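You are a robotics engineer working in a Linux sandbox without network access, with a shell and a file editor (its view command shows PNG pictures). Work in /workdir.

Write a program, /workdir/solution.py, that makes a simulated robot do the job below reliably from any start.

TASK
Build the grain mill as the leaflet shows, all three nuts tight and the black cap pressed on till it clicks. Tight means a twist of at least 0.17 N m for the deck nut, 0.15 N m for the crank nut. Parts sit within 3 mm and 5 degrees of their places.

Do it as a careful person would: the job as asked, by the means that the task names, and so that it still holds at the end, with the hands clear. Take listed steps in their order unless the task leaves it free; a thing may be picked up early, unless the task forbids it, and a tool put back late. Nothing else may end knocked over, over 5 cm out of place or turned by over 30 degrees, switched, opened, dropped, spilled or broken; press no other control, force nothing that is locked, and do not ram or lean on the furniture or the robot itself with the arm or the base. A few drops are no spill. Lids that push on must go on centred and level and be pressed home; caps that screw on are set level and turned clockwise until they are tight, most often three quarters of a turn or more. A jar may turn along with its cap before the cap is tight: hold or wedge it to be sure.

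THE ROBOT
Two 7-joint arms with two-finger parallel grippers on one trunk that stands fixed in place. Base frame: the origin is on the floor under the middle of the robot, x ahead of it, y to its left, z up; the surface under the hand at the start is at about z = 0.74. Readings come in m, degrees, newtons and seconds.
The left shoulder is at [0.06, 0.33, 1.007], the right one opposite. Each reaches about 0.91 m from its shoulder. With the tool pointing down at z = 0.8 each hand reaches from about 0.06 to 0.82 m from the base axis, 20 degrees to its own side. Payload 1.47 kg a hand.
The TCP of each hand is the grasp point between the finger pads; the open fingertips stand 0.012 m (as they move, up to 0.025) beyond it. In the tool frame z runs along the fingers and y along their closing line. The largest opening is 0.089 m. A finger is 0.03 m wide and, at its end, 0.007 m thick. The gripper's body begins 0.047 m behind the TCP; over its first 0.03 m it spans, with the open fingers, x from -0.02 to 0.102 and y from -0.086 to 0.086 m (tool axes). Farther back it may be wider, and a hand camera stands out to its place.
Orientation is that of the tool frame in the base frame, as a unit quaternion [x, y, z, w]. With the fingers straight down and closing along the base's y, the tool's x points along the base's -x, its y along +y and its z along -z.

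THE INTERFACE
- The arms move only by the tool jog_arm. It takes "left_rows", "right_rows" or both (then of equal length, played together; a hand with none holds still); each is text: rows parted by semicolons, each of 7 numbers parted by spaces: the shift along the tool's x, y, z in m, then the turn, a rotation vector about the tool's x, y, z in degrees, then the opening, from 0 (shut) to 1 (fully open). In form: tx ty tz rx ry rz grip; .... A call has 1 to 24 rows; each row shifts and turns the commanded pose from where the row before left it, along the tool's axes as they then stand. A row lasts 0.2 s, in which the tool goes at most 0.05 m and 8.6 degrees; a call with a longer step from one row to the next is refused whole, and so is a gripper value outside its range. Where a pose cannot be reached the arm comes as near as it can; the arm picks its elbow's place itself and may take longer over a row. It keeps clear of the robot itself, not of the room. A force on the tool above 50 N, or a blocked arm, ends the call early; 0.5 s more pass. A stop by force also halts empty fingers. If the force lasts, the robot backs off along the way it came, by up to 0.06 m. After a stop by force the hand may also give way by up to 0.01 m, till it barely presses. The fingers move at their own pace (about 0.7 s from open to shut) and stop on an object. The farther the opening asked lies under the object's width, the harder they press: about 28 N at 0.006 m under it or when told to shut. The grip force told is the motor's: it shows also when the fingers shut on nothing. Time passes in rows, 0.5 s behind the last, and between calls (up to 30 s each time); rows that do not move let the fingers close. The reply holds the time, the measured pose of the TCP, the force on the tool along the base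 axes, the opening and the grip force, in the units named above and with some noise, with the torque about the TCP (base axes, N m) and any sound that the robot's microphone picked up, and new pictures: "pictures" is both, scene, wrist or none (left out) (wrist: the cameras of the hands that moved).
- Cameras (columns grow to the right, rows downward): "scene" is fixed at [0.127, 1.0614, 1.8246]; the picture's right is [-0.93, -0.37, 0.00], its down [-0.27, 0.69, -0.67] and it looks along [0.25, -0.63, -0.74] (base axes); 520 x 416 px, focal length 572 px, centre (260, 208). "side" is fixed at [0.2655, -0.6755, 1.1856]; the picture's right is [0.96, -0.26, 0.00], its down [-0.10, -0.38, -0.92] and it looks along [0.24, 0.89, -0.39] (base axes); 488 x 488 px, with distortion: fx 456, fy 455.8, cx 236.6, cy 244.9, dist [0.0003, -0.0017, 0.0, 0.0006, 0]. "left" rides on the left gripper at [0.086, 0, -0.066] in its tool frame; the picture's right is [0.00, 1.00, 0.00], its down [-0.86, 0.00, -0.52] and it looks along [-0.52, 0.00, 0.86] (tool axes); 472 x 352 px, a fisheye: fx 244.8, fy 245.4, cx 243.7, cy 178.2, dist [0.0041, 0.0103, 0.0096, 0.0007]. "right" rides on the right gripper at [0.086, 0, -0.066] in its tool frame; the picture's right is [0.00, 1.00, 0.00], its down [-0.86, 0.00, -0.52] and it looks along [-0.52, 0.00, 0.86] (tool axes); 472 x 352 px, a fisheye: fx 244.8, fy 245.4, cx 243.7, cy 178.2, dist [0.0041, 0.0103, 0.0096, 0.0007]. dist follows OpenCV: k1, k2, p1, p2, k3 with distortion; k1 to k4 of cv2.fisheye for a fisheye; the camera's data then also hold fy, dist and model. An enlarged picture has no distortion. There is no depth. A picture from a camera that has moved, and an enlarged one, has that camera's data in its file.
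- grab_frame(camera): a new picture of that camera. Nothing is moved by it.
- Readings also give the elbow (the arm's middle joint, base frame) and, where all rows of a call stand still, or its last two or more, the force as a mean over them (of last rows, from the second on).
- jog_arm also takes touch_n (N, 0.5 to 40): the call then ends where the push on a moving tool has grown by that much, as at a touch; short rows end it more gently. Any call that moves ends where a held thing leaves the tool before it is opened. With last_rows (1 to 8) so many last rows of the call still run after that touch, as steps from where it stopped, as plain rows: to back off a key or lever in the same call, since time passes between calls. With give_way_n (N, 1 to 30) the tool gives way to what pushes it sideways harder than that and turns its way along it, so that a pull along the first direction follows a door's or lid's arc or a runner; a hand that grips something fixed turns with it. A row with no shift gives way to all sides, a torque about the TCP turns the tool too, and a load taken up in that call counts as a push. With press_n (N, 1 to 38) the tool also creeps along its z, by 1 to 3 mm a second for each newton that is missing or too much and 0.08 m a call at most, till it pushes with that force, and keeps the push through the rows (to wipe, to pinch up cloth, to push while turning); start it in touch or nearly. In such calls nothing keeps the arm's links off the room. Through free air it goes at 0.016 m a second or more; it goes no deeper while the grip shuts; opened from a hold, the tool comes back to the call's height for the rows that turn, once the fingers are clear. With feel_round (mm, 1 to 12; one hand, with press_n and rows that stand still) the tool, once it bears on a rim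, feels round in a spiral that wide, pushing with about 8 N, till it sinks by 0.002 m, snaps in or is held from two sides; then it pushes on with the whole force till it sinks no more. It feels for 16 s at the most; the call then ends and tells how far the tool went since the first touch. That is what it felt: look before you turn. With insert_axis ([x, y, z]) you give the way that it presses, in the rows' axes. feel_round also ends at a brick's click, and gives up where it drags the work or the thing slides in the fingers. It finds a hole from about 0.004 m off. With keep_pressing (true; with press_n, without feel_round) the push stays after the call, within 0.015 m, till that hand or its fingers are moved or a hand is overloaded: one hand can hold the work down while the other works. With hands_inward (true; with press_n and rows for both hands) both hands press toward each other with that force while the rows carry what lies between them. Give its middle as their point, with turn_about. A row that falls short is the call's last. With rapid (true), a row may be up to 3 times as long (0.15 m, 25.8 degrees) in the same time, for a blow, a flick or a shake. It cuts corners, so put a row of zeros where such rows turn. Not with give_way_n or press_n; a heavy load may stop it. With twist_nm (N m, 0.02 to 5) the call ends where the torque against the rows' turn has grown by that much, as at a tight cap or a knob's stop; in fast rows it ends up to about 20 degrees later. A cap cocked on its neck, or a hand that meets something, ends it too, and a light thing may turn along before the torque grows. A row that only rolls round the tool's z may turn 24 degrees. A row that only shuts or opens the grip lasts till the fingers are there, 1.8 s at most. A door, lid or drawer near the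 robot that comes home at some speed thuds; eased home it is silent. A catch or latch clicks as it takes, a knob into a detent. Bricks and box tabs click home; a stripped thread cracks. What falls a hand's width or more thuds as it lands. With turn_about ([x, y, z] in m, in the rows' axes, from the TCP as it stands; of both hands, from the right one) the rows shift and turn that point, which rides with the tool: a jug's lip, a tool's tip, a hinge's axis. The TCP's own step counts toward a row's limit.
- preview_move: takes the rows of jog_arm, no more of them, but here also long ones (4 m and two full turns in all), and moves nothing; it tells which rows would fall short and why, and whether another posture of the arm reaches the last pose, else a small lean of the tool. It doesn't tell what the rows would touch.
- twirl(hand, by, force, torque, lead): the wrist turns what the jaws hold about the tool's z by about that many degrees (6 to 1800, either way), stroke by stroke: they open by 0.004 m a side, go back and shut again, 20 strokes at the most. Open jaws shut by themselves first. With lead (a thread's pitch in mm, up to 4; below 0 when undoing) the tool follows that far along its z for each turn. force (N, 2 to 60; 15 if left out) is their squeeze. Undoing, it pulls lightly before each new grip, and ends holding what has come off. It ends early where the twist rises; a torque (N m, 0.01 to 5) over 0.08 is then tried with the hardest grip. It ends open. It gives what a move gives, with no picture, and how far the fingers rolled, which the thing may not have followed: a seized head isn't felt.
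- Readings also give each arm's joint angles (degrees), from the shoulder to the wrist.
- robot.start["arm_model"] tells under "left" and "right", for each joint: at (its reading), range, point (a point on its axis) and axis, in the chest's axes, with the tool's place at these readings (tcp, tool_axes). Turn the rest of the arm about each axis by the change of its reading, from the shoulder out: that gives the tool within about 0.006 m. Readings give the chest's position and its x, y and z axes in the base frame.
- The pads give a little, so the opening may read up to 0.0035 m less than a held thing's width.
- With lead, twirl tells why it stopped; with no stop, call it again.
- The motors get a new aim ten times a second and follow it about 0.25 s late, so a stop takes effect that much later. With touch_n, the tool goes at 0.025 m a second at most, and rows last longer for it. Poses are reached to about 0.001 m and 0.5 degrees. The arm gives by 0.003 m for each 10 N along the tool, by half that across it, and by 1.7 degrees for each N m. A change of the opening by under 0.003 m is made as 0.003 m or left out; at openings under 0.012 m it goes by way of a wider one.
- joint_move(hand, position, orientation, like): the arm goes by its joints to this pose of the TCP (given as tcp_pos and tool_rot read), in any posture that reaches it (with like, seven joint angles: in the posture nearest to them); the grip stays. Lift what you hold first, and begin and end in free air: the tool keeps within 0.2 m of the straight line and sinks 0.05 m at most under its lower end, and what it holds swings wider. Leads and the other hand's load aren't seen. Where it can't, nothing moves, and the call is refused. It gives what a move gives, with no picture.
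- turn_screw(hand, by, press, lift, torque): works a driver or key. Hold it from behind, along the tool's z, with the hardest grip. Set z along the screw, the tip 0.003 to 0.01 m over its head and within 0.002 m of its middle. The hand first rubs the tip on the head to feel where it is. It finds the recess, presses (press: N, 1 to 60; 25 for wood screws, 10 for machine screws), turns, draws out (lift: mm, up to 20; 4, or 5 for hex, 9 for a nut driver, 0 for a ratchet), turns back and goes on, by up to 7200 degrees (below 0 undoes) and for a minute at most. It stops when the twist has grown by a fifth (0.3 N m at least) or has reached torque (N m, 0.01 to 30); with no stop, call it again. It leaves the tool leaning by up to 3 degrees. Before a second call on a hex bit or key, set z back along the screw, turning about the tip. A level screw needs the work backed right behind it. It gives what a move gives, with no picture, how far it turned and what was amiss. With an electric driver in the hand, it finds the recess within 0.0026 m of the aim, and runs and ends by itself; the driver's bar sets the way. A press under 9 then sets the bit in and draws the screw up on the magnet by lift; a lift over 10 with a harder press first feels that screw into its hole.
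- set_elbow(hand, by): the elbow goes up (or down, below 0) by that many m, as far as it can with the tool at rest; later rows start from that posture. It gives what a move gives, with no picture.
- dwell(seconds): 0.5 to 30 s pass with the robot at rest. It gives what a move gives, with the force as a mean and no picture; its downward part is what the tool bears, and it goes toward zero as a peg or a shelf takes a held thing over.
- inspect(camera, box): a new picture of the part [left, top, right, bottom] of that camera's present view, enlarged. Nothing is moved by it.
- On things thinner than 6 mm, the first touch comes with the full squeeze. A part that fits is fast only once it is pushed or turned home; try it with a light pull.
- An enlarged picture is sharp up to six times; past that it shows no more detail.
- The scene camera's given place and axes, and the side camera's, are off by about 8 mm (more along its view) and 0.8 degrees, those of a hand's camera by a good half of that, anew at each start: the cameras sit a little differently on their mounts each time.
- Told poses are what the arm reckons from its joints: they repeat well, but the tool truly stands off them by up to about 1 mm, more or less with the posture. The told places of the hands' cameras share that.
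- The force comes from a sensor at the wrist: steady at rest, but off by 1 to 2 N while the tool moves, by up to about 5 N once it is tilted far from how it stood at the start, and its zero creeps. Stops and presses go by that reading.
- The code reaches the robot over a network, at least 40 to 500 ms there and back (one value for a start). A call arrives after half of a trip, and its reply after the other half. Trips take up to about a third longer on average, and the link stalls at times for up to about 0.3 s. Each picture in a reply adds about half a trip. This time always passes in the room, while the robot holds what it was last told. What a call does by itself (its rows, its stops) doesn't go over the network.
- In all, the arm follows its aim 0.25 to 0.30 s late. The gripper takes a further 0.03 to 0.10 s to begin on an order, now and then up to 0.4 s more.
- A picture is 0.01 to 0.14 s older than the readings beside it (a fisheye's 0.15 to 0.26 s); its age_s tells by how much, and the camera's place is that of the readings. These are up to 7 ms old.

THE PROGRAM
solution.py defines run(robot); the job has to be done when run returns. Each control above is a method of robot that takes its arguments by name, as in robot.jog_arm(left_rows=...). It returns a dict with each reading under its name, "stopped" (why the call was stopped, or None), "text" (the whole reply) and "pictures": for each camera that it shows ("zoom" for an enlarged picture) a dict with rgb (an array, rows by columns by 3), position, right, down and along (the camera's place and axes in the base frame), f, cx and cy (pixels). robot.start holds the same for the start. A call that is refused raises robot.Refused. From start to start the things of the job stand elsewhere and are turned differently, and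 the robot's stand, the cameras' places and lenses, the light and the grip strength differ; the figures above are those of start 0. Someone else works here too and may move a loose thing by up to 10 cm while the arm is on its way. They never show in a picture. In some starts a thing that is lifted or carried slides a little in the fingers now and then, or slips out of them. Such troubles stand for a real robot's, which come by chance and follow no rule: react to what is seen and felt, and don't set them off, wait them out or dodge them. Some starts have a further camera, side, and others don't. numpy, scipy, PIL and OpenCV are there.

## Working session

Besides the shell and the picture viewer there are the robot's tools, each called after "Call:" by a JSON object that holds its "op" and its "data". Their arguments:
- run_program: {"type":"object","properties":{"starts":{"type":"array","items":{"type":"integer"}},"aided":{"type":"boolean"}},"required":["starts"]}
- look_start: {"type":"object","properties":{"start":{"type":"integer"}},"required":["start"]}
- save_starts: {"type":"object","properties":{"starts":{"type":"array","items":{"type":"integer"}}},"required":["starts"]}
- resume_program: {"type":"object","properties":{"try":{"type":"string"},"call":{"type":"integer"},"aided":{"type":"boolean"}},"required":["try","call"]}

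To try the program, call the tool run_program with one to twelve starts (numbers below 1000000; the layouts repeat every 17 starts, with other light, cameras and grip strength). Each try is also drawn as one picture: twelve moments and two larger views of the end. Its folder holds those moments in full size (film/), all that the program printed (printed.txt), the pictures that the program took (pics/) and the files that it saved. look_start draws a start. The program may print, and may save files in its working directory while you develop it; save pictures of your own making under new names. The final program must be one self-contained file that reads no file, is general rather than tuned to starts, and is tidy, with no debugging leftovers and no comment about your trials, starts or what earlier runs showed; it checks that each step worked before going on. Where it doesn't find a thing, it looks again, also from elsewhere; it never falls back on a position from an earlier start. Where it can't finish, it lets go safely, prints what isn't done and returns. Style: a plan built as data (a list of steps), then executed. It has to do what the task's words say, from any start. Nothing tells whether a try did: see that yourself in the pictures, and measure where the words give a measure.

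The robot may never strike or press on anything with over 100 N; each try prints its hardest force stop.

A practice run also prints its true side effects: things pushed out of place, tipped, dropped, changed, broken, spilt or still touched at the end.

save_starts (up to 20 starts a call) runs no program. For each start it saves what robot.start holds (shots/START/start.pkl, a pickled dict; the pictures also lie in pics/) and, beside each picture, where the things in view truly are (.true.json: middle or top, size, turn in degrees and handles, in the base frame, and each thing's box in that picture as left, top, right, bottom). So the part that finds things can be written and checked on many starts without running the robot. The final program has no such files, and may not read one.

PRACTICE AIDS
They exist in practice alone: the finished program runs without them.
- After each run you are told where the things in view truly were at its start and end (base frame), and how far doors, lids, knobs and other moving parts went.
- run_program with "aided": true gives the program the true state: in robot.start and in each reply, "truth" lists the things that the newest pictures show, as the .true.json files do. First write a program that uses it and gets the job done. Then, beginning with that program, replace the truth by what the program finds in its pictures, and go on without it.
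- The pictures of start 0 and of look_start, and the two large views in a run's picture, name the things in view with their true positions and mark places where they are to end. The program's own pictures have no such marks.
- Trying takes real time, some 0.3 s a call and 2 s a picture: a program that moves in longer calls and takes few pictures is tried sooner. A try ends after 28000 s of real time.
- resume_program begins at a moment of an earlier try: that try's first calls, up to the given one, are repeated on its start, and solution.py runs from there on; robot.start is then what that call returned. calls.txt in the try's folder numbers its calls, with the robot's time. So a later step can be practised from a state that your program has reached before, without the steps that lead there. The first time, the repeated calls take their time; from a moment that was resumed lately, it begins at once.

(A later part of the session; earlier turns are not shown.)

```bash
cd /workdir && cat src/e_arm.py src/f_plan.py
```

```text
# ----------------------------------------------------------------------------
# One arm: reach, moves and pictures
# ----------------------------------------------------------------------------

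UPPER_ARM, FOREARM, WRIST_OFFSET, WRIST_TO_TCP = 297.7, 351.2, 76.0, 247.0
ROWS_A_CALL = 24


class Trouble(Exception):
    """A step did not go as it should."""


class OutOfReach(Trouble):
    """The arm fell short of a pose."""


class Dropped(Trouble):
    """The held part has left the fingers."""


def tool_pose(position, bearing, lean=0.0):
    """Fingers down, the camera toward the bearing, and the fingertips swung that way by the lean."""
    return frame(position, (0, 0, bearing)) @ spin(y=-lean) @ spin(x=180)


def bearing_of(tool):
    return math.degrees(math.atan2(tool[0, 1], -tool[1, 1]))


def plumb(tool):
    return tool_pose(tool[:3, 3], bearing_of(tool))


class Arm:
    def __init__(self, robot, side):
        self.robot, self.side = robot, side
        self.outward = 1 if side == 'left' else -1
        start = robot.start
        self.shoulder = 1000 * (np.array(start['chest position']) + start['arm_model'][side]['point'][0])
        self.lens = start['pictures'][side]
        self.frame_size = np.array(self.lens['rgb'].shape[1::-1])
        self.clicked = False
        self.held = self.dropped = self.in_hand = self.held_width = None
        self.note(start)
        self.aim, self.opening = self.pose, FULL_OPENING
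        self.mount = self.told_mount = inverse(self.pose) @ told_pose(self.lens)
        self.parking = tool_pose((560, 600 * self.outward, 1050), 30 * self.outward)

    def call(self, control, **arguments):
        try:
            return getattr(self.robot, control)(**arguments)
        except self.robot.Refused as refusal:
            raise Trouble(f'the robot refused: {refusal}') from None

    def note(self, reply):
        """Takes over this arm's readings."""
        self.reply = reply
        self.pose = frame(1000 * np.array(reply[f'{self.side}_tcp_pos']))
        self.pose[:3, :3] = Rotation.from_quat(reply[f'{self.side}_tool_rot']).as_matrix()
        self.force = np.array(reply[f'{self.side}_contact_force'])
        self.torque = np.array(reply[f'{self.side}_ft_torque'])
        self.width = 1000 * reply[f'{self.side}_gripper_width']
        self.joints = reply[f'{self.side}_joint angles']
        self.at_rest = False
        self.clicked |= any(word in str(reply.get('heard')) for word in ('snap', 'click'))
        if self.held and ('left the tool' in str(reply.get('stopped')) or self.width < self.held_width - 4):
            self.aim, self.dropped, self.held = self.pose, self.held, None
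            raise Dropped(f'the {self.dropped.kind} slipped out of the fingers')

    @property
    def widest(self):
        """The opening that leaves the camera the best view without letting go of anything."""
        return self.opening if self.held else FULL_OPENING

    # Reach

    def azimuth(self, pose):
        x, y, _ = pose[:3, 3] - self.shoulder
        return math.degrees(math.atan2(y, x))

    def posture(self, tools):
        """Wrist distance, joint angles and three points of the forearm with the elbow up, for a stack of tool poses."""
        along = tools[..., :3, 2]
        foot = tools[..., :3, 3] - WRIST_TO_TCP * along - self.shoulder
        offset = unit(foot * [1, 1, 0])
        for _ in range(6):
            wrist = foot - WRIST_OFFSET * offset
            span = norm(wrist)
            level = unit(wrist * [1, 1, 0])
            rise = np.arcsin(wrist[..., 2] / span)
            bend_low = np.arccos(np.clip((span ** 2 + FOREARM ** 2 - UPPER_ARM ** 2) / (2 * span * FOREARM), -1, 1))
            bend_high = np.arccos(np.clip((span ** 2 - FOREARM ** 2 + UPPER_ARM ** 2) / (2 * span * UPPER_ARM), -1, 1))
            pitch = (rise - bend_low - math.radians(12.75))[..., None]
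            forearm, above = level * np.cos(pitch) + UP * np.sin(pitch), UP * np.cos(pitch) - level * np.sin(pitch)
            offset = unit(forearm - along * np.sum(forearm * along, -1, keepdims=True))
        mirror = -self.outward
        joints = np.degrees([
            mirror * np.arctan2(level[..., 1], level[..., 0]),
            math.radians(79.84) - rise - bend_high,
            0 * span,
            math.radians(22.9) + bend_low + bend_high,
            mirror * np.arctan2(np.sum(along * np.cross(UP, level), -1), -np.sum(along * above, -1)),
            np.arccos(np.clip(np.sum(forearm * along, -1), -1, 1)),
            mirror * np.arctan2(-np.sum(offset * tools[..., :3, 1], -1), np.sum(offset * tools[..., :3, 0], -1))])
        return span, joints, np.array([self.shoulder + wrist - back * forearm for back in (0, 100, 200)])

    def strain(self, tools):
        """0 for poses that suit the arm, more near its limits, and infinite beyond them."""
        tools = np.asarray(tools)
        span, joints, _ = self.posture(tools)
        from_trunk = norm(tools[..., :2, 3] - WRIST_TO_TCP * tools[..., :2, 2] - self.shoulder[:2] * (1, -0.45))
        slack = np.array([(644 - span) / 45, (span - 200) / 100, (165 - np.abs(joints[6])) / 30,
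                          (joints[5] - 12) / 25, (115 - np.abs(joints[4])) / 60, (from_trunk - 230) / 80])
        return np.where(slack.min(0) < 0, np.inf, np.sum(np.maximum(1 - slack, 0) ** 2, 0))

    # Moves

    def line(self, start, end, step=45.0, turn=8.0):
        """Poses along a straight move; the wrist rolls the way that keeps it within its range."""
        first, last = (self.azimuth(p) + wrap(bearing_of(p) - self.azimuth(p)) for p in (start, end))
        unturned = spin(z=-first) @ start
        rest = rotation_vector(inverse(unturned) @ spin(z=-last) @ end)
        way = end[:3, 3] - start[:3, 3]
        count = max(1, math.ceil(norm(way) / step), math.ceil((abs(last - first) + norm(rest)) / turn))
        poses = []
        for part in np.arange(1, count + 1) / count:
            pose = spin(z=first + part * (last - first)) @ unturned @ frame(turn=part * rest)
            pose[:3, 3] = start[:3, 3] + part * way
            poses.append(pose)
        return poses

    def sweep(self, start, end):
        """Like line; but the hand hangs plumb in between where a far lean would stretch the wrist straight."""
        ways = [start, end]
        if min(tilt(start), tilt(end)) < 135 and self.posture(np.array(self.line(start, end)))[1][5].min() < 20:
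            ways[1:1] = plumb(start), plumb(end)
        return [pose for one, other in zip(ways, ways[1:]) for pose in self.line(one, other, step=30)]

    def rows(self, poses, openings):
        steps = [inverse(a) @ b for a, b in zip([self.aim] + poses, poses)]
        return '; '.join(' '.join(f'{v:.6f}' for v in (*s[:3, 3] / 1000, *rotation_vector(s), o / FULL_OPENING))
                         for s, o in zip(steps, openings))

    def follow(self, poses, openings=None, **options):
        """Jogs through the poses. Returns why it stopped early, or None."""
        openings = openings or [self.opening] * len(poses)
        for first in range(0, len(poses), ROWS_A_CALL):
            part = slice(first, first + ROWS_A_CALL)
            reply = self.call('jog_arm', **{f'{self.side}_rows': self.rows(poses[part], openings[part])}, **options)
            self.note(reply)
            self.aim, self.opening = poses[part][-1], openings[part][-1]
            reason = reply['stopped'] or next((key for key in reply if 'out of reach' in key), None)
            if reason:
                self.rest()                 # the arm springs back after a stop
                self.aim = self.pose
                return reason
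        return None

    def route(self, *targets, step=45.0):
        return [pose for start, end in zip((self.aim,) + targets, targets) for pose in self.line(start, end, step)]

    def move(self, *targets, step=45.0, **options):
        return self.follow(self.route(*targets, step=step), **options)

    def settle(self, target):
        """Aims anew, in free air, till the readings agree with the target."""
        for _ in range(2):
            miss = change_between(self.pose, target)
            if norm(miss[:2]) < 0.45 and abs(miss[2]) < 0.9 and norm(miss[3:]) < 0.4:
                break
            self.aim = self.pose
            self.move(target, target, step=15)

    def within_reach(self, pose):
        """The pose, drawn toward the shoulder if the arm cannot stretch that far."""
        inward = unit((self.shoulder - pose[:3, 3]) * [1, 1, 0])
        while self.posture(pose)[0] > 642:
            pose = moved(pose, 2 * inward)
        return pose

    def stretched(self, pose):
        """The pose, pushed away from the shoulder till the upper arm leans forward."""
        outward = unit((pose[:3, 3] - self.shoulder) * [1, 1, 0])
        while self.posture(pose)[1][1] < 15:
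            pose = moved(pose, 5 * outward)
        return pose

    def jaws(self, opening):
        self.follow([self.aim], [float(np.clip(opening, 0, FULL_OPENING))])

    def rest(self):
        """Waits till the readings stand still."""
        while not self.at_rest:
            before = self.pose
            self.note(self.call('dwell', seconds=0.5))
            self.at_rest = norm(before[:3, 3] - self.pose[:3, 3]) < 1.0

    def unwind(self, target):
        """Goes to the pose by its joints, into the plain elbow-up posture."""
        self.note(self.call('joint_move', hand=self.side, position=list(target[:3, 3] / 1000),
                            orientation=list(Rotation.from_matrix(target[:3, :3]).as_quat()),
                            like=[float(j) for j in self.posture(target)[1]]))
        self.aim = target

    # Pictures

    def fisheye_pixels(self, tool, points):
        rays = apply(inverse(tool @ self.mount), points)
        off = np.hypot(rays[:, 0], rays[:, 1])
        angle = np.arctan2(off, rays[:, 2])
        bent = angle * (1 + sum(k * angle ** (2 * i + 2) for i, k in enumerate(self.lens['dist'])))
        return rays[:, :2] * (bent / np.maximum(off, 1e-9))[:, None] * [self.lens['f'], self.lens['fy']] \
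            + [self.lens['cx'], self.lens['cy']]

    def would_see(self, tool, points):
        """Which points the camera would see past the fingers and what they hold."""
        pixels = self.fisheye_pixels(tool, points)
        bodies = [(finger_shape(round(self.opening)), tool)] + ([(self.held.shape, tool @ self.in_hand)] if self.held else [])
        return np.all((pixels > 10) & (pixels < self.frame_size - 10), 1) & ~hidden(points, (tool @ self.mount)[:3, 3], bodies)

    def picture(self, points, most=300):
        """An enlarged picture that takes in these points. The arm has to be at rest, since pictures come late."""
        self.rest()
        pixels, size = self.fisheye_pixels(self.pose, points), self.frame_size
        low, high = np.clip(pixels.min(0), 0, size), np.clip(pixels.max(0), 0, size)
        side = int(np.clip((high - low).max() + 12, 78, most))
        corner = np.clip((low + high - side) / 2, 0, size - side).astype(int)
        zoom = self.call('inspect', camera=self.side, box=[int(v) for v in (*corner, *(corner + side))])['pictures']['zoom']
        tool = told_pose(zoom) @ inverse(self.told_mount)       # the camera's axes are told more finely than the tool's
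        tool[:3, 3] = self.pose[:3, 3]
        return View(zoom, tool, self.mount, self.width)

    def pose_to_see(self, point, bearing, lean, distance, above=5.0):
        """The tool pose that has the point at this distance, so many degrees off the lens axis, away from the fingers."""
        tool = tool_pose((0, 0, 0), bearing, lean)
        ray = distance * np.array([0, -math.sin(math.radians(above)), math.cos(math.radians(above))])
        return moved(tool, np.asarray(point) - apply(tool @ self.mount, ray))


# ----------------------------------------------------------------------------
# The plan
# ----------------------------------------------------------------------------

ALL_ROUND = tuple(range(0, 360, 15))
ENDWISE = (0, 180)
CROSSWISE = (90, 270)
FOURFOLD = ENDWISE + CROSSWISE


@dataclass(frozen=True)
class Grip:
    """A way to hold a part."""
    width: float
    low: float                  # height of the pads' lowest corner
    bearings: tuple = ALL_ROUND
    at: tuple = (0, 0)
    broad: bool = False         # the pads lie on faces, and not along a line
    spare: float = 12.0         # opening beyond the width on the way in
    leans: tuple = (0, 10, 20, 30, 40, 50)
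    cost: float = 0.0
    rest: np.ndarray = field(default_factory=frame)     # the part's pose in the frame that these measures hold for

    def tool(self, bearing, lean):
        """The tool's pose in the part's frame."""
        tip = finger_reach(self.width)
        touch = (0, 0, tip - 10) if self.broad else (-14 * math.sqrt(min(lean / 40, 1)), 0, tip)
        tool = tool_pose((0, 0, 0), bearing, lean)
        x, y, _ = apply(tool, touch)
        lowest = apply(tool, (-PAD_HALF_WIDTH, 0, tip))[2]
        return inverse(self.rest) @ moved(tool, (self.at[0] - x, self.at[1] - y, self.low - lowest))


@dataclass(frozen=True)
class Righting:
    """A way in which a part lies after a fall, and how to hold it so that leaning the hand stands it up again."""
    tipped: float               # the angle of its axis as it lies
    width: float
    spot: tuple                 # where it is gripped
    touch: tuple                # where that spot comes on the pads: along the tool's x, and back from the tips
    take_lean: float
    put_lean: float = 60.0
    side: float = 0.0           # how it is turned about its axis
    either_end: bool = False    # its two ends are alike
    bearings, leans, spare, cost = (0,), (0,), 12.0, 0.0

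    def tool(self, bearing, lean):
        """The tool's pose in the part's frame."""
        along, back = self.touch
        return tool_pose(self.spot, bearing - self.side, self.tipped + self.take_lean + lean) \
            @ shift(x=-along, z=back - finger_reach(self.width))

    @property
    def drop(self):
        """How far above the table it may be let go."""
        return 12 if self.tipped > 135 else 0

    def lying(self, shape):
        return resting(shape, self.tipped, self.side)

    def let_go(self, shape):
        """The part's pose when it is let go; it drops the rest of the way by itself."""
        return resting(shape, self.tipped + self.take_lean - self.put_lean, self.side)

    def carrying(self, shape):
        """A grip on the same spot, to move the part as it lies."""
        x, y, z = apply(self.lying(shape), self.spot)
        return Grip(self.width, max(z - 7, 1), ALL_ROUND if self.tipped == 180 else ENDWISE, (x, y), cost=2, rest=self.lying(shape))


RIGHTINGS = {
    'plain panel': [Righting(90, 85.6, (0, 0, 52), (13, 2), -25, 65, side=90, either_end=True)],
    'notched panel': [Righting(90, 85.6, (0, 0, 52), (13, 2), -25, 65, side=90)],
    'drawer': [Righting(90, 7.7, (0, -37.15, 52), (0, 8), -30, side=side) for side in ENDWISE]
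              + [Righting(156.6, 72, (0, 5, 10), (8, 5), -30, side=270)],
    'bridge': [Righting(90, 22, (0, 0, 17), (-13, 5), 0, side=90)],
    'spindle': [Righting(92.7, 7.8, (0, 0, 82), (12, 2.5), -25)],
    'gap ring': [Righting(90, 21, (0, 0, 3.5), (-11, 5), 0, either_end=True)],
    'cone burr': [Righting(107, 30, (0, 0, 8), (-8, 5), -10), Righting(180, 34, (0, 0, 2), (4, 7), -25)],
    'ring burr': [Righting(73, 58, (0, 0, 22.5), (-4, 6), -13), Righting(180, 47.8, (0, 0, 7), (8, 5), -30)],
    'deck nut': [Righting(90, 22.4, (0, 0, 6), (-11, 5), 0, either_end=True)],
    'hopper': [Righting(180, 40, (0, 0, 4), (12, 2), -30)],
    'sleeve': [Righting(90, 17.9, (0, 0, 34), (8, 4), -30, either_end=True)],
    'crank': [Righting(96, 6.9, (72.3, 0, 34), (13, 2.5), -30, side=side) for side in CROSSWISE]
             + [Righting(153.5, 11.7, (32, 0, 5), (8, 4), -30, side=180)],
    'crank nut': [Righting(90, 25.4, (0, 0, 5.5), (-11, 5), 0, either_end=True)],
    'crank grip': [Righting(90, 25, (0, 0, 18), (0, 4), -28, either_end=True)],
    'cap': [Righting(90, 16, (0, 0, 5.5), (-11, 5), 0), Righting(180, 16, (0, 0, 5), (4, 3), -20)],
}
HOPPER_TIPPED = 53.3            # on its side it is too wide to grip, so it is pushed back onto its foot
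FALLS = {kind: [(way.tipped, way.side) for way in ways] for kind, ways in RIGHTINGS.items()}
FALLS['hopper'].append((HOPPER_TIPPED, 0))

PANEL_GRIPS = [Grip(7.8, 50, ENDWISE, broad=True), Grip(85.6, 58, CROSSWISE, broad=True, cost=1.5)]

GRIPS = {
    'plain panel': PANEL_GRIPS,
    'notched panel': PANEL_GRIPS,
    'drawer': [Grip(7.7, 45, ENDWISE, (0, -37.15), broad=True), Grip(73, 52, CROSSWISE, (0, -37.15), cost=2)],
    'bridge': [Grip(22, 2, ENDWISE, broad=True), Grip(22, 12.5, cost=1)],
    'spindle': [Grip(7.8, 75, FOURFOLD, broad=True, spare=20)],
    'gap ring': [Grip(21, 1)],
    'cone burr': [Grip(25.6, 11.7, FOURFOLD, spare=18, leans=(0,))],
    'deck': [Grip(39, 1, ENDWISE, (0, 40.5 * s), spare=10) for s in (-1, 1)]
            + [Grip(39, 1, CROSSWISE, (40.5 * s, 0), spare=10) for s in (-1, 1)],
    'ring burr': [Grip(58, 19)],
    'deck nut': [Grip(22.4, 2.5)],
    'hopper': [Grip(27, 32, (340, 0, 20, 160, 180, 200))],
    'sleeve': [Grip(17.9, 34)],
    'crank': [Grip(11.7, 1.5, ENDWISE, (32, 0), broad=True), Grip(6.9, 20, at=(72.3, 0), broad=True, cost=1)],
    'crank nut': [Grip(25.4, 2.5)],
    'crank grip': [Grip(25, 8)],
    'cap': [Grip(16, 2)],
}


@dataclass(frozen=True)
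class Step:
    """A part comes down onto its guide, to its place in the guide's frame."""
    name: str
    kind: str
    guide: str
    place: tuple
    turns: tuple = ALL_ROUND    # the headings, against the guide's, that are as good as each other
    slide: float = 0.0          # how far above its place it may be let go, to slide home in its guide
    through: tuple = ()         # a part whose middle it has to pass as well, and from what height on down
    hook: float = 0.0           # the height at which its tabs meet the notches
    nudge: float = 0.0          # how far it is pushed along the guide's x, to take up its play
    push: float = 5.0           # N, at which lowering stops
    wiggle: float = 0.6         # how far it is turned to and fro if it does not go in
    short: float = 0.0          # how far above its place it comes to rest, to be screwed or pressed home
    twist: float = 0.0          # N m, for a nut
    finish: str = ''


STEPS = [
    Step('back panel', 'plain panel', 'base', (0, 48, 18.5), ENDWISE, slide=50),
    Step('left panel', 'notched panel', 'base', (-48, 0, 18.5), CROSSWISE, slide=50, nudge=-2),
    Step('right panel', 'notched panel', 'base', (48, 0, 18.5), CROSSWISE, slide=50, nudge=2),
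    Step('drawer', 'drawer', 'base', (0, -14.2, 18), (0,), slide=30),
    Step('bridge', 'bridge', 'base', (0, 0, 53), ENDWISE, slide=15, hook=35.4, push=3),
    Step('spindle', 'spindle', 'bridge', (0, 0, 3), FOURFOLD),
    Step('gap ring', 'gap ring', 'spindle', (0, 0, 21), slide=45),
    Step('cone burr', 'cone burr', 'spindle', (0, 0, 28), FOURFOLD, slide=35, wiggle=5),
    Step('deck', 'deck', 'base', (0, 0, 93), ENDWISE, slide=16),
    Step('ring burr', 'ring burr', 'deck', (0, 0, -6), slide=10),
    Step('front deck nut', 'deck nut', 'deck', (-48, -48, 12), short=6.4, twist=0.17, finish='tighten_deck_nut'),
    Step('back deck nut', 'deck nut', 'deck', (48, 48, 12), short=6.4, twist=0.17, finish='tighten_deck_nut'),
    Step('hopper', 'hopper', 'ring burr', (0, 0, 20), ENDWISE),
    Step('sleeve', 'sleeve', 'spindle', (0, 0, 49), slide=20, through=('hopper', 51)),
    Step('crank', 'crank', 'spindle', (0, 0, 99), FOURFOLD, wiggle=5),
    Step('crank nut', 'crank nut', 'spindle', (0, 0, 111), short=6.4, twist=0.15, finish='tighten_crank_nut'),
    Step('crank grip', 'crank grip', 'crank', (72.3, 0, 12)),
    Step('cap', 'cap', 'crank', (72.3, 0, 42), short=2, finish='press_cap'),
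]
```

```bash
cd /workdir && cat src/g_bench.py
```

```text
# ----------------------------------------------------------------------------
# What is where, and the ways between
# ----------------------------------------------------------------------------

TABLE_BODY = Shape([Box((250, 1100), 900, (TABLE - 50, TABLE))], pitch=500), np.eye(4)
SWING_HEIGHT = TABLE + 300
FOREARM_RADIUS = 70.0
TABLE_SPOTS = [(480, 490), (730, 490), (730, 200), (480, 200), (480, -380), (730, -380), (730, -90), (480, -90)]


@dataclass(eq=False)
class Thing:
    kind: str
    pose: np.ndarray
    spread: tuple = STANDING    # how far it may stand off that pose
    origin: np.ndarray = None   # where it was taken up
    bad_holds: tuple = ()       # poses of the tool, in its frame, in which taking it went wrong

    @property
    def shape(self):
        return SHAPES[self.kind]

    @property
    def body(self):
        return self.shape, self.pose

    @property
    def middle(self):
        return apply(self.pose, self.shape.middle)

    @property
    def fallen(self):
        return tilt(self.pose) > 45

    @property
    def righting(self):
        """The way in which it lies, if it has fallen."""
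        return max(RIGHTINGS[self.kind], key=lambda righting: righting.lying(self.shape)[2, :3] @ self.pose[2, :3])

    @property
    def alike(self):
        """The poses that are the same to look at, but offer other grips."""
        if tilt(self.pose) > 170:
            return [self.pose @ spin(z=turn) for turn in range(0, 360, 90 if self.kind == 'cone burr' else 45)]
        if self.fallen and self.righting.either_end:
            return [self.pose, turned(self.pose, self.middle, 180 * self.pose[:3, :3] @ self.righting.lying(self.shape)[2, :3])]
        return [self.pose]

    @property
    def grips(self):
        return [self.righting, self.righting.carrying(self.shape)] if self.fallen else GRIPS[self.kind]


def standing(pose):
    return frame((*pose[:2, 3], TABLE), (0, 0, heading(pose)))


class Bench:
    """The things on the table, the mill as far as it is built, and the two arms."""

    def __init__(self, robot):
        self.arms = [Arm(robot, side) for side in ('left', 'right')]
        self.loose, self.mill, self.walls = [], {}, []
        self.lost = {}          # for each kind, the thing that went out of sight last
        self.phantoms = []      # things as they were thought to be, when a close look did not find them

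    def bodies(self, but=None):
        return [thing.body for thing in (*self.loose, *self.mill.values()) if thing is not but]

    def obstacles(self, but=None):
        return self.bodies(but) + self.walls

    def stock(self, kind):
        """The loose things of this kind, the nearest first."""
        return sorted((thing for thing in self.loose if thing.kind == kind), key=lambda thing: thing.pose[0, 3])

    # Ways

    def forearm_gap(self, arm, tools):
        points = arm.posture(tools)[2]
        return np.min([shape.distance(apply(inverse(pose), points), FOREARM_RADIUS + 30)
                       for shape, pose in self.obstacles() + [TABLE_BODY]], (0, 1)) - FOREARM_RADIUS

    def gap(self, arm, tool, opening, reach=12.0):
        """The least gap between the forearm and hand, with what it holds, and all else."""
        bodies = hand_bodies(tool, opening)
        if arm.held:
            bodies.append((arm.held.shape, tool @ arm.in_hand))
        other = self.other(arm)
        others = self.obstacles() + hand_bodies(other.pose, other.opening) + [TABLE_BODY]
        return min(self.forearm_gap(arm, tool), *(clearance(body, others, reach) for body in bodies))

    def travel(self, arm, target, opening=None):
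        """Goes up as far as needed, across, and down to the target."""
        opening = arm.opening if opening is None else opening
        arm.aim = start = arm.pose
        room = 22 if arm.held else 15

        def gap(pose):
            return self.gap(arm, pose, max(opening, arm.opening), room + 1)

        ends = [(pose[:3, 3], gap(pose) - 1) for pose in (start, target)]
        tight = min(3, *(least for _, least in ends))
        if ends[1][1] < -4:
            raise Trouble('no room for the hand')

        def wanted(pose):
            return min(room, *(least + 0.2 * norm((pose[:3, 3] - place)[:2]) for place, least in ends))

        for height in np.arange(max(start[2, 3], target[2, 3]), TABLE + 500, 25):
            corners = [raised(pose, height - pose[2, 3]) for pose in (start, target)]
            across = [arm.within_reach(pose) for pose in corners[:1] + arm.sweep(*corners)]
            up, down = arm.line(start, across[0], step=30), arm.line(across[-1], target, step=30)
            if all(gap(pose) >= wanted(pose) for pose in across) and all(gap(pose) >= tight for pose in up + down):
                break
        else:
            raise Trouble('no free way for the hand')
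        poses = arm.route(*up, *across[1:], *down, target)
        reason = arm.follow(poses, [opening] * len(poses))
        if reason:
            raise (OutOfReach if 'out of reach' in reason else Trouble)(f'the arm was stopped on its way: {reason}')

    def swing(self, arm, target):
        """Goes by the joints, high over everything, to above the target. That brings the elbow back up."""
        def high(pose):
            return arm.within_reach(raised(pose, max(SWING_HEIGHT - pose[2, 3], 0)))

        for way_up in (arm.pose, plumb(arm.pose), arm.stretched(plumb(arm.pose))):
            if arm.pose[2, 3] < SWING_HEIGHT - 10:
                with contextlib.suppress(OutOfReach):
                    self.travel(arm, high(way_up))
        if arm.pose[2, 3] < SWING_HEIGHT - 100:
            raise Trouble('the hand cannot rise')
        arm.unwind(arm.stretched(high(target)))

    def park(self, arm):
        if norm(arm.pose[:3, 3] - arm.parking[:3, 3]) > 5:
            self.swing(arm, arm.parking)

    def withdraw(self):
        for arm in self.arms:
            self.park(arm)

    def take_turn(self, arm):
        """Gets the other arm out of this one's way."""
        self.park(self.other(arm))

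    def get_ready(self, arm, target):
        """Gets the other arm out of the way, and this one into a plain posture for the target."""
        self.take_turn(arm)
        if arm.joints[1] < 0 or arm.joints[5] < 0 or not -15 < arm.joints[2] < 60:
            self.swing(arm, target)

    def head_for(self, arm, target, opening=None):
        self.get_ready(arm, target)
        self.travel(arm, target, opening)

    def other(self, arm):
        return self.arms[self.arms[0] is arm]

    def nearer_arm(self, point):
        return self.arms[int(point[1] < 0)]

    # The first look round

    def overview(self, arm, spot, distance=450.0):
        """A picture of the table round this spot, from high above."""
        point = np.array([*spot, TABLE])
        far = norm((point - arm.shoulder)[:2]) > 560
        self.head_for(arm, arm.within_reach(arm.pose_to_see(point, 0, 30 if far else 15, distance, 14)), arm.widest)
        camera = arm.pose @ arm.mount
        square = apply(inverse(camera), point) + 0.445 * distance * np.array([(1, 0, 0), (-1, 0, 0), (0, 1, 0), (0, -1, 0)])
        return arm.picture(apply(camera, square))

    def survey(self):
        """Looks the table over, finds the base, calibrates both hand cameras on it and finds the parts."""
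        views, self.mill = [], {}
        self.withdraw()
        for spot in TABLE_SPOTS:
            arm = self.nearer_arm(spot)
            views.append((arm, self.overview(arm, spot)))
        masks = [paint_masks(view) for _, view in views]
        self.walls = [slab for (_, view), mask in zip(views, masks) for slab in leaflets(view, mask)]
        seen = [sighting for (_, view), mask in zip(views, masks) for sighting in sightings('base', view, mask)]
        if not seen:
            raise Trouble('the base is nowhere to be seen')
        self.mill['base'] = Thing('base', standing(max(seen, key=lambda sighting: sighting.score).pose))
        for arm in reversed(self.arms):
            self.calibrate(arm)
        for arm, view in views:
            view.pose = view.tool @ arm.mount
        self.adopt([sighting for (_, view), mask in zip(views, masks) for kind in STOCK
                    for sighting in sightings(kind, view, mask)], STOCK)

    def calibrate(self, arm):
        """Views the base from four sides, to learn how the camera sits and which way round the base stands."""
        self.take_turn(arm)
        base = self.mill['base']
        views, fits = [], {quarter: [] for quarter in FOURFOLD}
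        for turn, lean in ((-100, 0), (-45, 25), (45, 25), (100, 0)):
            def cost(choice):
                off_turn, off_lean, above = choice
                tool = arm.pose_to_see(base.middle, arm.azimuth(base.pose) + turn + off_turn, lean + off_lean, 280, above)
                return arm.strain(tool) + abs(off_turn) / 40 + abs(off_lean) / 15 + abs(above - 8) / 20 \
                    + 10 * (tool[2, 3] < TABLE + 195), tool
            choices = itertools.product((-30, -15, 0, 15, 30), (-20, -10, 0, 10, 20, 30), (0, 8, 16))
            self.travel(arm, min(map(cost, choices), key=lambda entry: entry[0])[1])
            view = arm.picture(apply(base.pose, 1.1 * base.shape.corners))
            pose, score = best_shift(*base.body, view, grid(25, 1.2), 3)
            if score > 0.4:
                views.append(view)
                for quarter, found in fits.items():
                    found.append(fit_edges(base.shape, pose @ spin(z=quarter), view, belief([10, 10, 10, 2, 2, 3]),
                                           widths=(6, 5, 4, 3, 2, 1.5, 1, 1)))
        if len(views) < 3:
            raise Trouble('the base is not where it was seen')
        quarter = max(fits, key=lambda quarter: sum(fit.support for fit in fits[quarter]))
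        error, pose = solve_mount(views, fits[quarter], base.pose @ spin(z=quarter))
        arm.mount, base.pose = arm.mount @ error, standing(pose)

    def lose(self, thing):
        self.loose = [other for other in self.loose if other is not thing]
        self.lost[thing.kind] = thing

    def search(self, kind):
        """Looks for a thing of this kind: where it was last, and then all over the table. One that has not been taken
        out of its rack or stand is sought together with that."""
        last = self.lost.get(kind, self.mill['base'])
        sought, seen = kind, []
        if kind in HOLDERS and last.origin is None:
            sought = HOLDERS[kind]
            self.loose = [thing for thing in self.loose if HOLDERS.get(thing.kind, thing.kind) != sought]
        if sought == 'rack':
            sought = list(RACK_LOADS)[sum(part.kind in HOLDERS for part in self.mill.values())]

        def credible(view):
            return [sighting for masks in (paint_masks(view), masks_without(view, self.bodies()))
                    for fall in [(0, 0)] + FALLS.get(sought, [])
                    for sighting in sightings(sought, view, masks, *fall, dropped=last.origin is not None) if self.credible(sighting)]

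        for spot in [last.middle[:2]] + sorted(TABLE_SPOTS, key=lambda spot: norm(spot - last.middle[:2])):
            arm = self.nearer_arm(spot)
            here = credible(self.overview(arm, spot))
            if here:                        # an enlarged picture tells better how it lies
                best = Thing(sought, max(here, key=self.worth).pose)
                seen += credible(arm.picture(best.middle + (best.shape.radius + 25) * np.vstack([np.eye(3), -np.eye(3)]))) or here
            if any(self.worth(sighting) > 0.2 for sighting in seen):
                break
        self.adopt(seen, {sought: 1})
        for thing in self.stock(kind):
            thing.origin = last.origin
        if not self.stock(kind):
            self.phantoms = []
            raise Trouble(f'the {kind} is nowhere to be seen')

    def has_room(self, sighting):
        return not any(overlap((SHAPES[sighting.kind], sighting.pose), other) for other in self.bodies())

    def credible(self, sighting):
        return self.worth(sighting) > 0 and self.has_room(sighting) and not any(
            thing.kind == sighting.kind and norm(thing.pose[:3, 3] - sighting.pose[:3, 3]) < 4
            and abs(tilt(thing.pose) - tilt(sighting.pose)) < 45 for thing in self.phantoms)

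    def worth(self, sighting):
        """Above 0 for a sighting that is worth a closer look. Those far from the base count for less."""
        away = norm(sighting.pose[:2, 3] - self.mill['base'].pose[:2, 3])
        return sighting.score * math.exp(-(max(away - 400, 0) / 250) ** 2) - 0.3

    def adopt(self, seen, wanted):
        """Takes the best sightings as things, so many of each kind as wanted."""
        wanted = dict(wanted)
        seen = sorted((sighting for sighting in seen if self.worth(sighting) > 0), key=self.worth, reverse=True)
        for sighting in sorted(best_together(seen, wanted, self.worth), key=self.worth, reverse=True) + seen:
            if wanted.get(sighting.kind) and self.has_room(sighting):
                wanted[sighting.kind] -= 1
                if sighting.kind in MADE_OF:
                    self.loose += [Thing(kind, sighting.pose @ frame(at), IN_HOLDER[HOLDERS.get(kind, kind)])
                                   for kind, at in MADE_OF[sighting.kind]]
                else:
                    self.loose.append(Thing(sighting.kind, sighting.pose, sighting.spread))
```

```bash
cd /workdir && sed -n 1,300p src/h_work.py
```

```text
# ----------------------------------------------------------------------------
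# Fetching a part and putting it in its place
# ----------------------------------------------------------------------------

# How far each part of the mill may stand off where it was thought: shifts, then turns, about its origin.
PLAY = {
    'base': (1, 1, 0.4, 0.05, 0.05, 0.3),
    'deck': (1, 1, 0.4, 0.1, 0.1, 0.4),
    'spindle': (0.4, 0.4, 0.3, 2, 2, 6),
    'ring burr': (0.8, 0.8, 0.3, 0.5, 0.5, 0.01),
    'crank': (1.5, 1.5, 0.4, 1, 1, 6),
}
SOME_PLAY = (0.8, 0.8, 0.3, 0.5, 0.5, 1)

SEATED = 2.5
SWINGS = (-4, 4, -8, 8)
TAB_EDGE = np.array([0, 7.8, 3.9])      # a lower edge of the bridge's tabs

# What is tried in turn on a part that stays on a rim: shifts along x and y, a share of its wiggle, and of its push.
SIDE_STEPS = [(0.38 * math.sqrt(k + 2) * math.cos(2.4 * k), 0.38 * math.sqrt(k + 2) * math.sin(2.4 * k),
               min(k / 6, 1) * math.sin(1.7 * k), 1 + k // 12) for k in range(36)]


@dataclass
class Choice:
    """Which hand takes a part, how, and which way round the part goes in."""
    arm: Arm
    grip: Grip
    hold: np.ndarray            # the tool's pose in the part's frame
    seat: int                   # which of the seats offered
    slide: float
    cost: float


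class NotSeen(Trouble):
    def __init__(self, name):
        super().__init__(f'the {name} is not where it should be')
        self.name = name


class Fitter(Bench):
    landmark = 'base'           # the part that shows best where the mill stands

    # Looking closely

    def look(self, arm, thing, priors, reach, guesses=(), heights=(0,)):
        """Fits the thing to a new picture, near its pose or one of the guesses. A second prior counts where it gives
        a clearly better fit. Returns None if the thing is not there."""
        view = arm.picture(np.concatenate([apply(raised(thing.pose, h), thing.shape.sparse) for h in (min(heights), max(heights))]))
        bodies = self.bodies(but=thing)
        if arm.held and arm.held is not thing:
            bodies.append((arm.held.shape, view.tool @ arm.in_hand))
        axes = arm.pose[:3, [0, 2]] if thing is arm.held else np.eye(3)[:, :2]
        fits = [find_near(thing.shape, [thing.pose, *guesses], view, prior, bodies, reach, axes, heights) for prior in priors]
        fit = max(fits, key=lambda fit: fit.support * (1 if fit is fits[0] else 0.9))
        return fit.pose if fit.support > 0.35 else None

    def locate(self, arm, thing, reach, any_heading=False):
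        """Measures a loose thing anew. If it is gone, it counts as lost."""
        period = 360 if 45 < tilt(thing.pose) < 135 else LOOKS[thing.kind][1]
        turns = range(6, 90, 6) if any_heading and period == 90 else (-3, 3, -8, 8) if period else ()
        spreads = [thing.spread, PROPPED] if thing.origin is not None and thing.shape.radius > LARGE else [thing.spread]
        pose = self.look(arm, thing, [belief(spread, levelled(thing.pose)) for spread in spreads], reach,
                         [turned(thing.pose, thing.middle, turn * UP) for turn in turns])
        if pose is None:
            self.lose(thing)
            self.phantoms.append(thing)
            raise Trouble(f'the {thing.kind} is no longer where it was')
        thing.pose = pose

    def measure_hold(self, arm, swings=()):
        """Measures how the held part sits in the hand. It may have slid down, or swung about the pads. Returns
        whether it was found."""
        arm.rest()
        part, pads = arm.held, apply(arm.pose, (0, 0, finger_reach(arm.width) - 6))
        part.pose = arm.pose @ arm.in_hand
        slides = -np.arange(0, np.clip(apply(part.pose, part.shape.sparse)[:, 2].max() - pads[2] + 10, 6, 24), 1.5)
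        pose = self.look(arm, part, [belief((1.0, 0.5, 1.0, 1, 2, 1), arm.pose, pads - part.pose[:3, 3])], 1.8,
                         [turned(part.pose, pads, swing * arm.pose[:3, 1]) for swing in swings], slides)
        if pose is not None:
            part.pose, arm.in_hand = pose, inverse(arm.pose) @ pose
        return pose is not None

    def confirm_hold(self, arm):
        if not self.measure_hold(arm) and not self.measure_hold(arm, SWINGS):
            raise Trouble(f'the {arm.held.kind} is not in the hand as it should be')

    def measure_part(self, arm, name, heights=(0,)):
        """Measures a part of the mill; the landmark takes all the others along."""
        part, guesses = self.mill[name], []
        if name == 'spindle':
            guesses = [part.pose @ spin(z=turn) for turn in (-6, 6, -12, 12)]
        if name == 'crank':                 # it droops when it is let go
            guesses = [turned(part.pose, part.pose[:3, 3], turn * UP) @ spin(y=droop)
                       for turn in range(-12, 13, 4) for droop in ((0,) if 'crank nut' in self.mill else (0, 6))]
        pose = self.look(arm, part, [belief(PLAY.get(name, SOME_PLAY))], 4 if len(heights) == 1 else 2.5, guesses, heights)
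        if pose is None:
            raise NotSeen(name)
        if name == self.landmark:
            self.shift_mill(name, pose)
        part.pose = pose

    def viewpoints(self, arm, near, names):
        """Yields poses, well apart, from which the camera sees the landmark and these parts. Those near this one come first."""
        things, bodies = [self.mill[name] for name in (self.landmark, *names)], self.bodies()
        points = [apply(thing.pose, thing.shape.sparse[::len(thing.shape.sparse) // 100 + 1]) for thing in things]
        tools = [moved(near, apply(spin(z=bearing_of(near)), offset))
                 for offset in itertools.product((0, -40, -80, -120), (0, -70, 70), (0, 40, 80))]
        tools += [arm.pose_to_see(things[-1].middle, arm.azimuth(things[-1].pose) + turn, 20, 240, 15) for turn in (-70, 0, 70)]
        tools = [tool for tool in tools if np.isfinite(arm.strain(tool)) and self.gap(arm, tool, arm.widest, 6) >= 3] or [near]

        def seen(tool, some):
            eye = (tool @ arm.mount)[:3, 3]
            return np.sum(arm.would_see(tool, some) & ~hidden(some, eye, bodies) & (norm(some - eye) < 400))

        counts = np.array([[seen(tool, some) for some in points] for tool in tools])
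        away = np.array([norm(change_between(near, tool) * (1, 1, 1, 8, 8, 8)) for tool in tools])
        worth = np.minimum(counts / (counts.max(0) + 1), 0.6).sum(1) - np.minimum(away / 500, 0.5)
        while True:
            best = tools[np.argmax(worth)]
            yield best
            worth -= [norm(tool[:3, 3] - best[:3, 3]) < 60 for tool in tools]

    def view_mill(self, arm, near, *names, heights=(0,)):
        """Goes to where the landmark and these parts show, and measures them; from elsewhere if one is not seen."""
        for spare, tool in zip((2, 1, 0), self.viewpoints(arm, arm.within_reach(near), names)):
            self.travel(arm, tool, arm.widest)
            self.shift_mill('base', standing(self.mill['base'].pose))
            try:
                for name in dict.fromkeys((self.landmark, *names)):
                    self.measure_part(arm, name, heights if name in names else (0,))
                return
            except NotSeen as not_seen:
                if not spare:
                    raise
                if not_seen.name == 'base':
                    self.find_base(arm)

    def find_base(self, arm):
        """Seeks the base from high above, in case it was moved."""
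        view = self.overview(arm, self.mill['base'].middle[:2])
        seen = [sighting for sighting in sightings('base', view, paint_masks(view)) if sighting.score > 0.3]
        if seen:
            pose = standing(max(seen, key=lambda sighting: sighting.score).pose)
            turn = heading(self.mill['base'].pose) - heading(pose)
            self.shift_mill('base', pose @ spin(z=turn - wrap(turn, 90)))

    def shift_mill(self, name, pose):
        change = pose @ inverse(self.mill[name].pose)
        for part in self.mill.values():
            part.pose = squared(change @ part.pose)

    # Choosing a way

    def seat(self, step, turn):
        return self.mill[step.guide].pose @ frame(step.place, (0, 0, turn))

    def clear_height(self, shape, pose, others, gap=5.0):
        """How far above this pose the shape is clear of the others, from there on up."""
        return next((h + 2 for h in range(150, -1, -2) if clearance((shape, raised(pose, h)), others, gap + 1) < gap), 0)

    def can_take(self, thing, grip, hold):
        others, pose = self.obstacles(but=thing) + [TABLE_BODY], above_table(*thing.body)
        opening = min(grip.width + grip.spare, FULL_OPENING)
        return all(clearance(body, others, 5) > (0.3 if height == 0 else 3) and clearance(body, [(thing.shape, pose)], 3) > 0.5
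                   for height in (0, 10, 25, 50, 80) for body in hand_bodies(raised(pose @ hold, height), opening))

    def lowest_release(self, thing, tool, grip, hover):
        """How far above this pose the hand has to stop, to come down and open without touching the mill."""
        others = self.obstacles(but=thing) + [TABLE_BODY]

        def free(height):
            return all(clearance(body, others, 3) > 0.8 for opening in (grip.width, min(grip.width + 6, FULL_OPENING))
                       for body in hand_bodies(raised(tool, height), opening))

        blocked = next((height for height in range(5 * (hover // 5 + 3), -1, -5) if not free(height)), None)
        return 0 if blocked is None else next((blocked + up for up in range(1, 6) if free(blocked + up)), np.inf)

    def choose(self, thing, seats, slide=0.0):
        """The hand and grip that suit both where the part lies and one of the seats, or None."""
        seats = np.array(seats)
        hover = self.clear_height(thing.shape, seats[0], [part.body for part in self.mill.values()])
        options = []
        for arm, grip in itertools.product(self.arms, thing.grips):
            for lean in grip.leans:
                holds = np.array([grip.tool(bearing, lean) for bearing in grip.bearings])
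                takes, puts = thing.pose @ holds, seats[:, None] @ holds
                costs = np.maximum(arm.strain(takes), arm.strain(raised(takes, 40))) + grip.cost + lean / 60 \
                    + np.maximum(arm.strain(puts), arm.strain(raised(puts, hover))) \
                    + np.maximum(-arm.outward * thing.pose[1, 3] - 50, 0) / 200 \
                    + (np.abs(arm.posture(takes)[1][6]) + np.abs(arm.posture(puts)[1][6])) / 600
                costs[np.minimum(self.forearm_gap(arm, takes), self.forearm_gap(arm, puts)) < 0] = np.inf
                for bad in thing.bad_holds:
                    costs += 2 * (norm(holds[:, :3, 3] - bad[:3, 3]) < 25) * (np.abs(holds[:, :3, 1] @ bad[:3, 1]) > 0.9)
                options += [(costs[t, b], arm, grip, holds[b], t) for t, b in np.argwhere(np.isfinite(costs))]
        best, known = None, {}
        for cost, arm, grip, hold, t in sorted(options, key=lambda option: option[0]):
            if best and cost >= best.cost:
                break
            take, put = ('take', *np.round(hold, 2).flat), ('put', *np.round(seats[t] @ hold, 2).flat)
            if take not in known:
                known[take] = self.can_take(thing, grip, hold)
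            if known[take] and put not in known:
                known[put] = self.lowest_release(thing, seats[t] @ hold, grip, hover)
            if known[take] and known[put] <= slide and not (best and best.cost <= cost + known[put] / 25):
                best = Choice(arm, grip, hold, t, known[put], cost + known[put] / 25)
        return best

    def turns(self, step):
        return step.turns

    def seats(self, step):
        return [self.seat(step, turn) for turn in step.turns]

    def ahead(self, step):
        """The bench as it will be when this step is due."""
        later = copy.copy(self)
        later.loose, later.mill = list(self.loose), dict(self.mill)
        for earlier in itertools.takewhile(lambda earlier: earlier.name != step.name, STEPS):
            if earlier.name not in later.mill:
                later.loose = [thing for thing in later.loose if thing not in later.stock(earlier.kind)[:1]]
                later.mill[earlier.name] = Thing(earlier.kind, later.seat(earlier, later.turns(earlier)[0]))
        return later

    # Fetching

    def fetch(self, thing, seats, slide=0.0):
        """Takes the thing up in a way that suits one of the seats. Returns the choice."""
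        def chosen():
            choice = self.choose(thing, seats, slide)
            if not choice:
                raise Trouble(f'no hand can take the {thing.kind} as it stands')
            return choice

        choice = chosen()
        arm = choice.arm
        tips = apply(thing.pose @ choice.hold, [(s * PAD_HALF_WIDTH, 0, finger_reach(choice.grip.width)) for s in (-1, 1)])
        rise = max(apply(thing.pose, thing.shape.corners)[:, 2].max() - tips[:, 2].min(), 0) + 8
        lookouts = [arm.within_reach(raised(thing.pose @ choice.hold, rise + up) @ shift(z=-back))
                    for up, back in ((15, 50), (40, 20), (65, 0), (90, 0), (120, 0))]
        self.take_turn(arm)
        self.head_for(arm, max(lookouts, key=lambda tool: self.gap(arm, tool, FULL_OPENING, 6)), FULL_OPENING)
        self.locate(arm, thing, 8, any_heading=True)
        if thing.kind in ('spindle', 'cone burr'):
            choice = chosen()
        self.grasp(thing, choice, rise)
        return choice

    def bare_spots(self, thing):
        """Yields spots of the table that have room for the thing, the handiest first."""
        angles = 2 * np.pi * samples(16)
        ring = max(thing.shape.radius + 12, 45) * np.stack([np.cos(angles), np.sin(angles), 0 * angles], 1)
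        for middle in (0, 250, -250):
            view = self.overview(self.nearer_arm((470, middle)), (470, middle))
            bare = masks_without(view, [thing.body])['table']
            for spot in sorted(itertools.product(range(340, 641, 25), range(middle - 150, middle + 151, 25)),
                               key=lambda spot: math.hypot(spot[0] - 460, spot[1] / 2)):
                outline = view.project(ring + (*spot, TABLE))
                if view.shows(outline).all() and bare[patch_of(view, outline) > 0].mean() > 0.98:
                    yield spot

    def can_move(self, thing):
        return bool(self.choose(thing, [thing.pose], 150))

    def carry(self, thing, seats):
        """Takes the thing to one of these poses on the table, if a hand can. Returns whether it did."""
        seats = [seat for seat in seats if clearance((thing.shape, seat), self.obstacles(but=thing)) > 8]
        drop = thing.righting.drop if thing.fallen else 0

        def cost(pose):
            thing.pose = pose
            choice = seats and self.choose(thing, seats, drop)
            return choice.cost if choice else np.inf

        if cost(min(thing.alike, key=cost)) == np.inf:
            return False
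        choice = self.fetch(thing, seats, drop)
        self.set_down(choice.arm, raised(seats[choice.seat], choice.slide))
        thing.pose, thing.spread = seats[choice.seat], STANDING
        return True

    def relay(self, step, thing):
        """Puts the thing on a bare spot from which a hand can take it to its place when its step is due. One that has
        fallen is stood up, or else laid down so that it can be; the spindle goes to its place as it lies."""
        later, way = self.ahead(step), thing.fallen and thing.righting
        let_go, upright = (way.let_go(thing.shape), resting(thing.shape, 0, way.side)) if way else (frame(), frame())
        for spot in itertools.islice(self.bare_spots(thing), 30):
            places = [frame((*spot, TABLE), (0, 0, turn)) for turn in range(0, 360, 45)]
            goals, slide = later.seats(step), step.slide
            if thing.kind != 'spindle':
                goals = [place @ let_go for place in places if later.choose(Thing(thing.kind, place @ upright), goals, slide)]
                if self.carry(thing, goals):
                    thing.pose = thing.pose @ inverse(let_go) @ upright
                    if tilt(let_go) > 45:
                        self.lose(thing)
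                    return
                slide = way and way.drop
            if way and goals:
```

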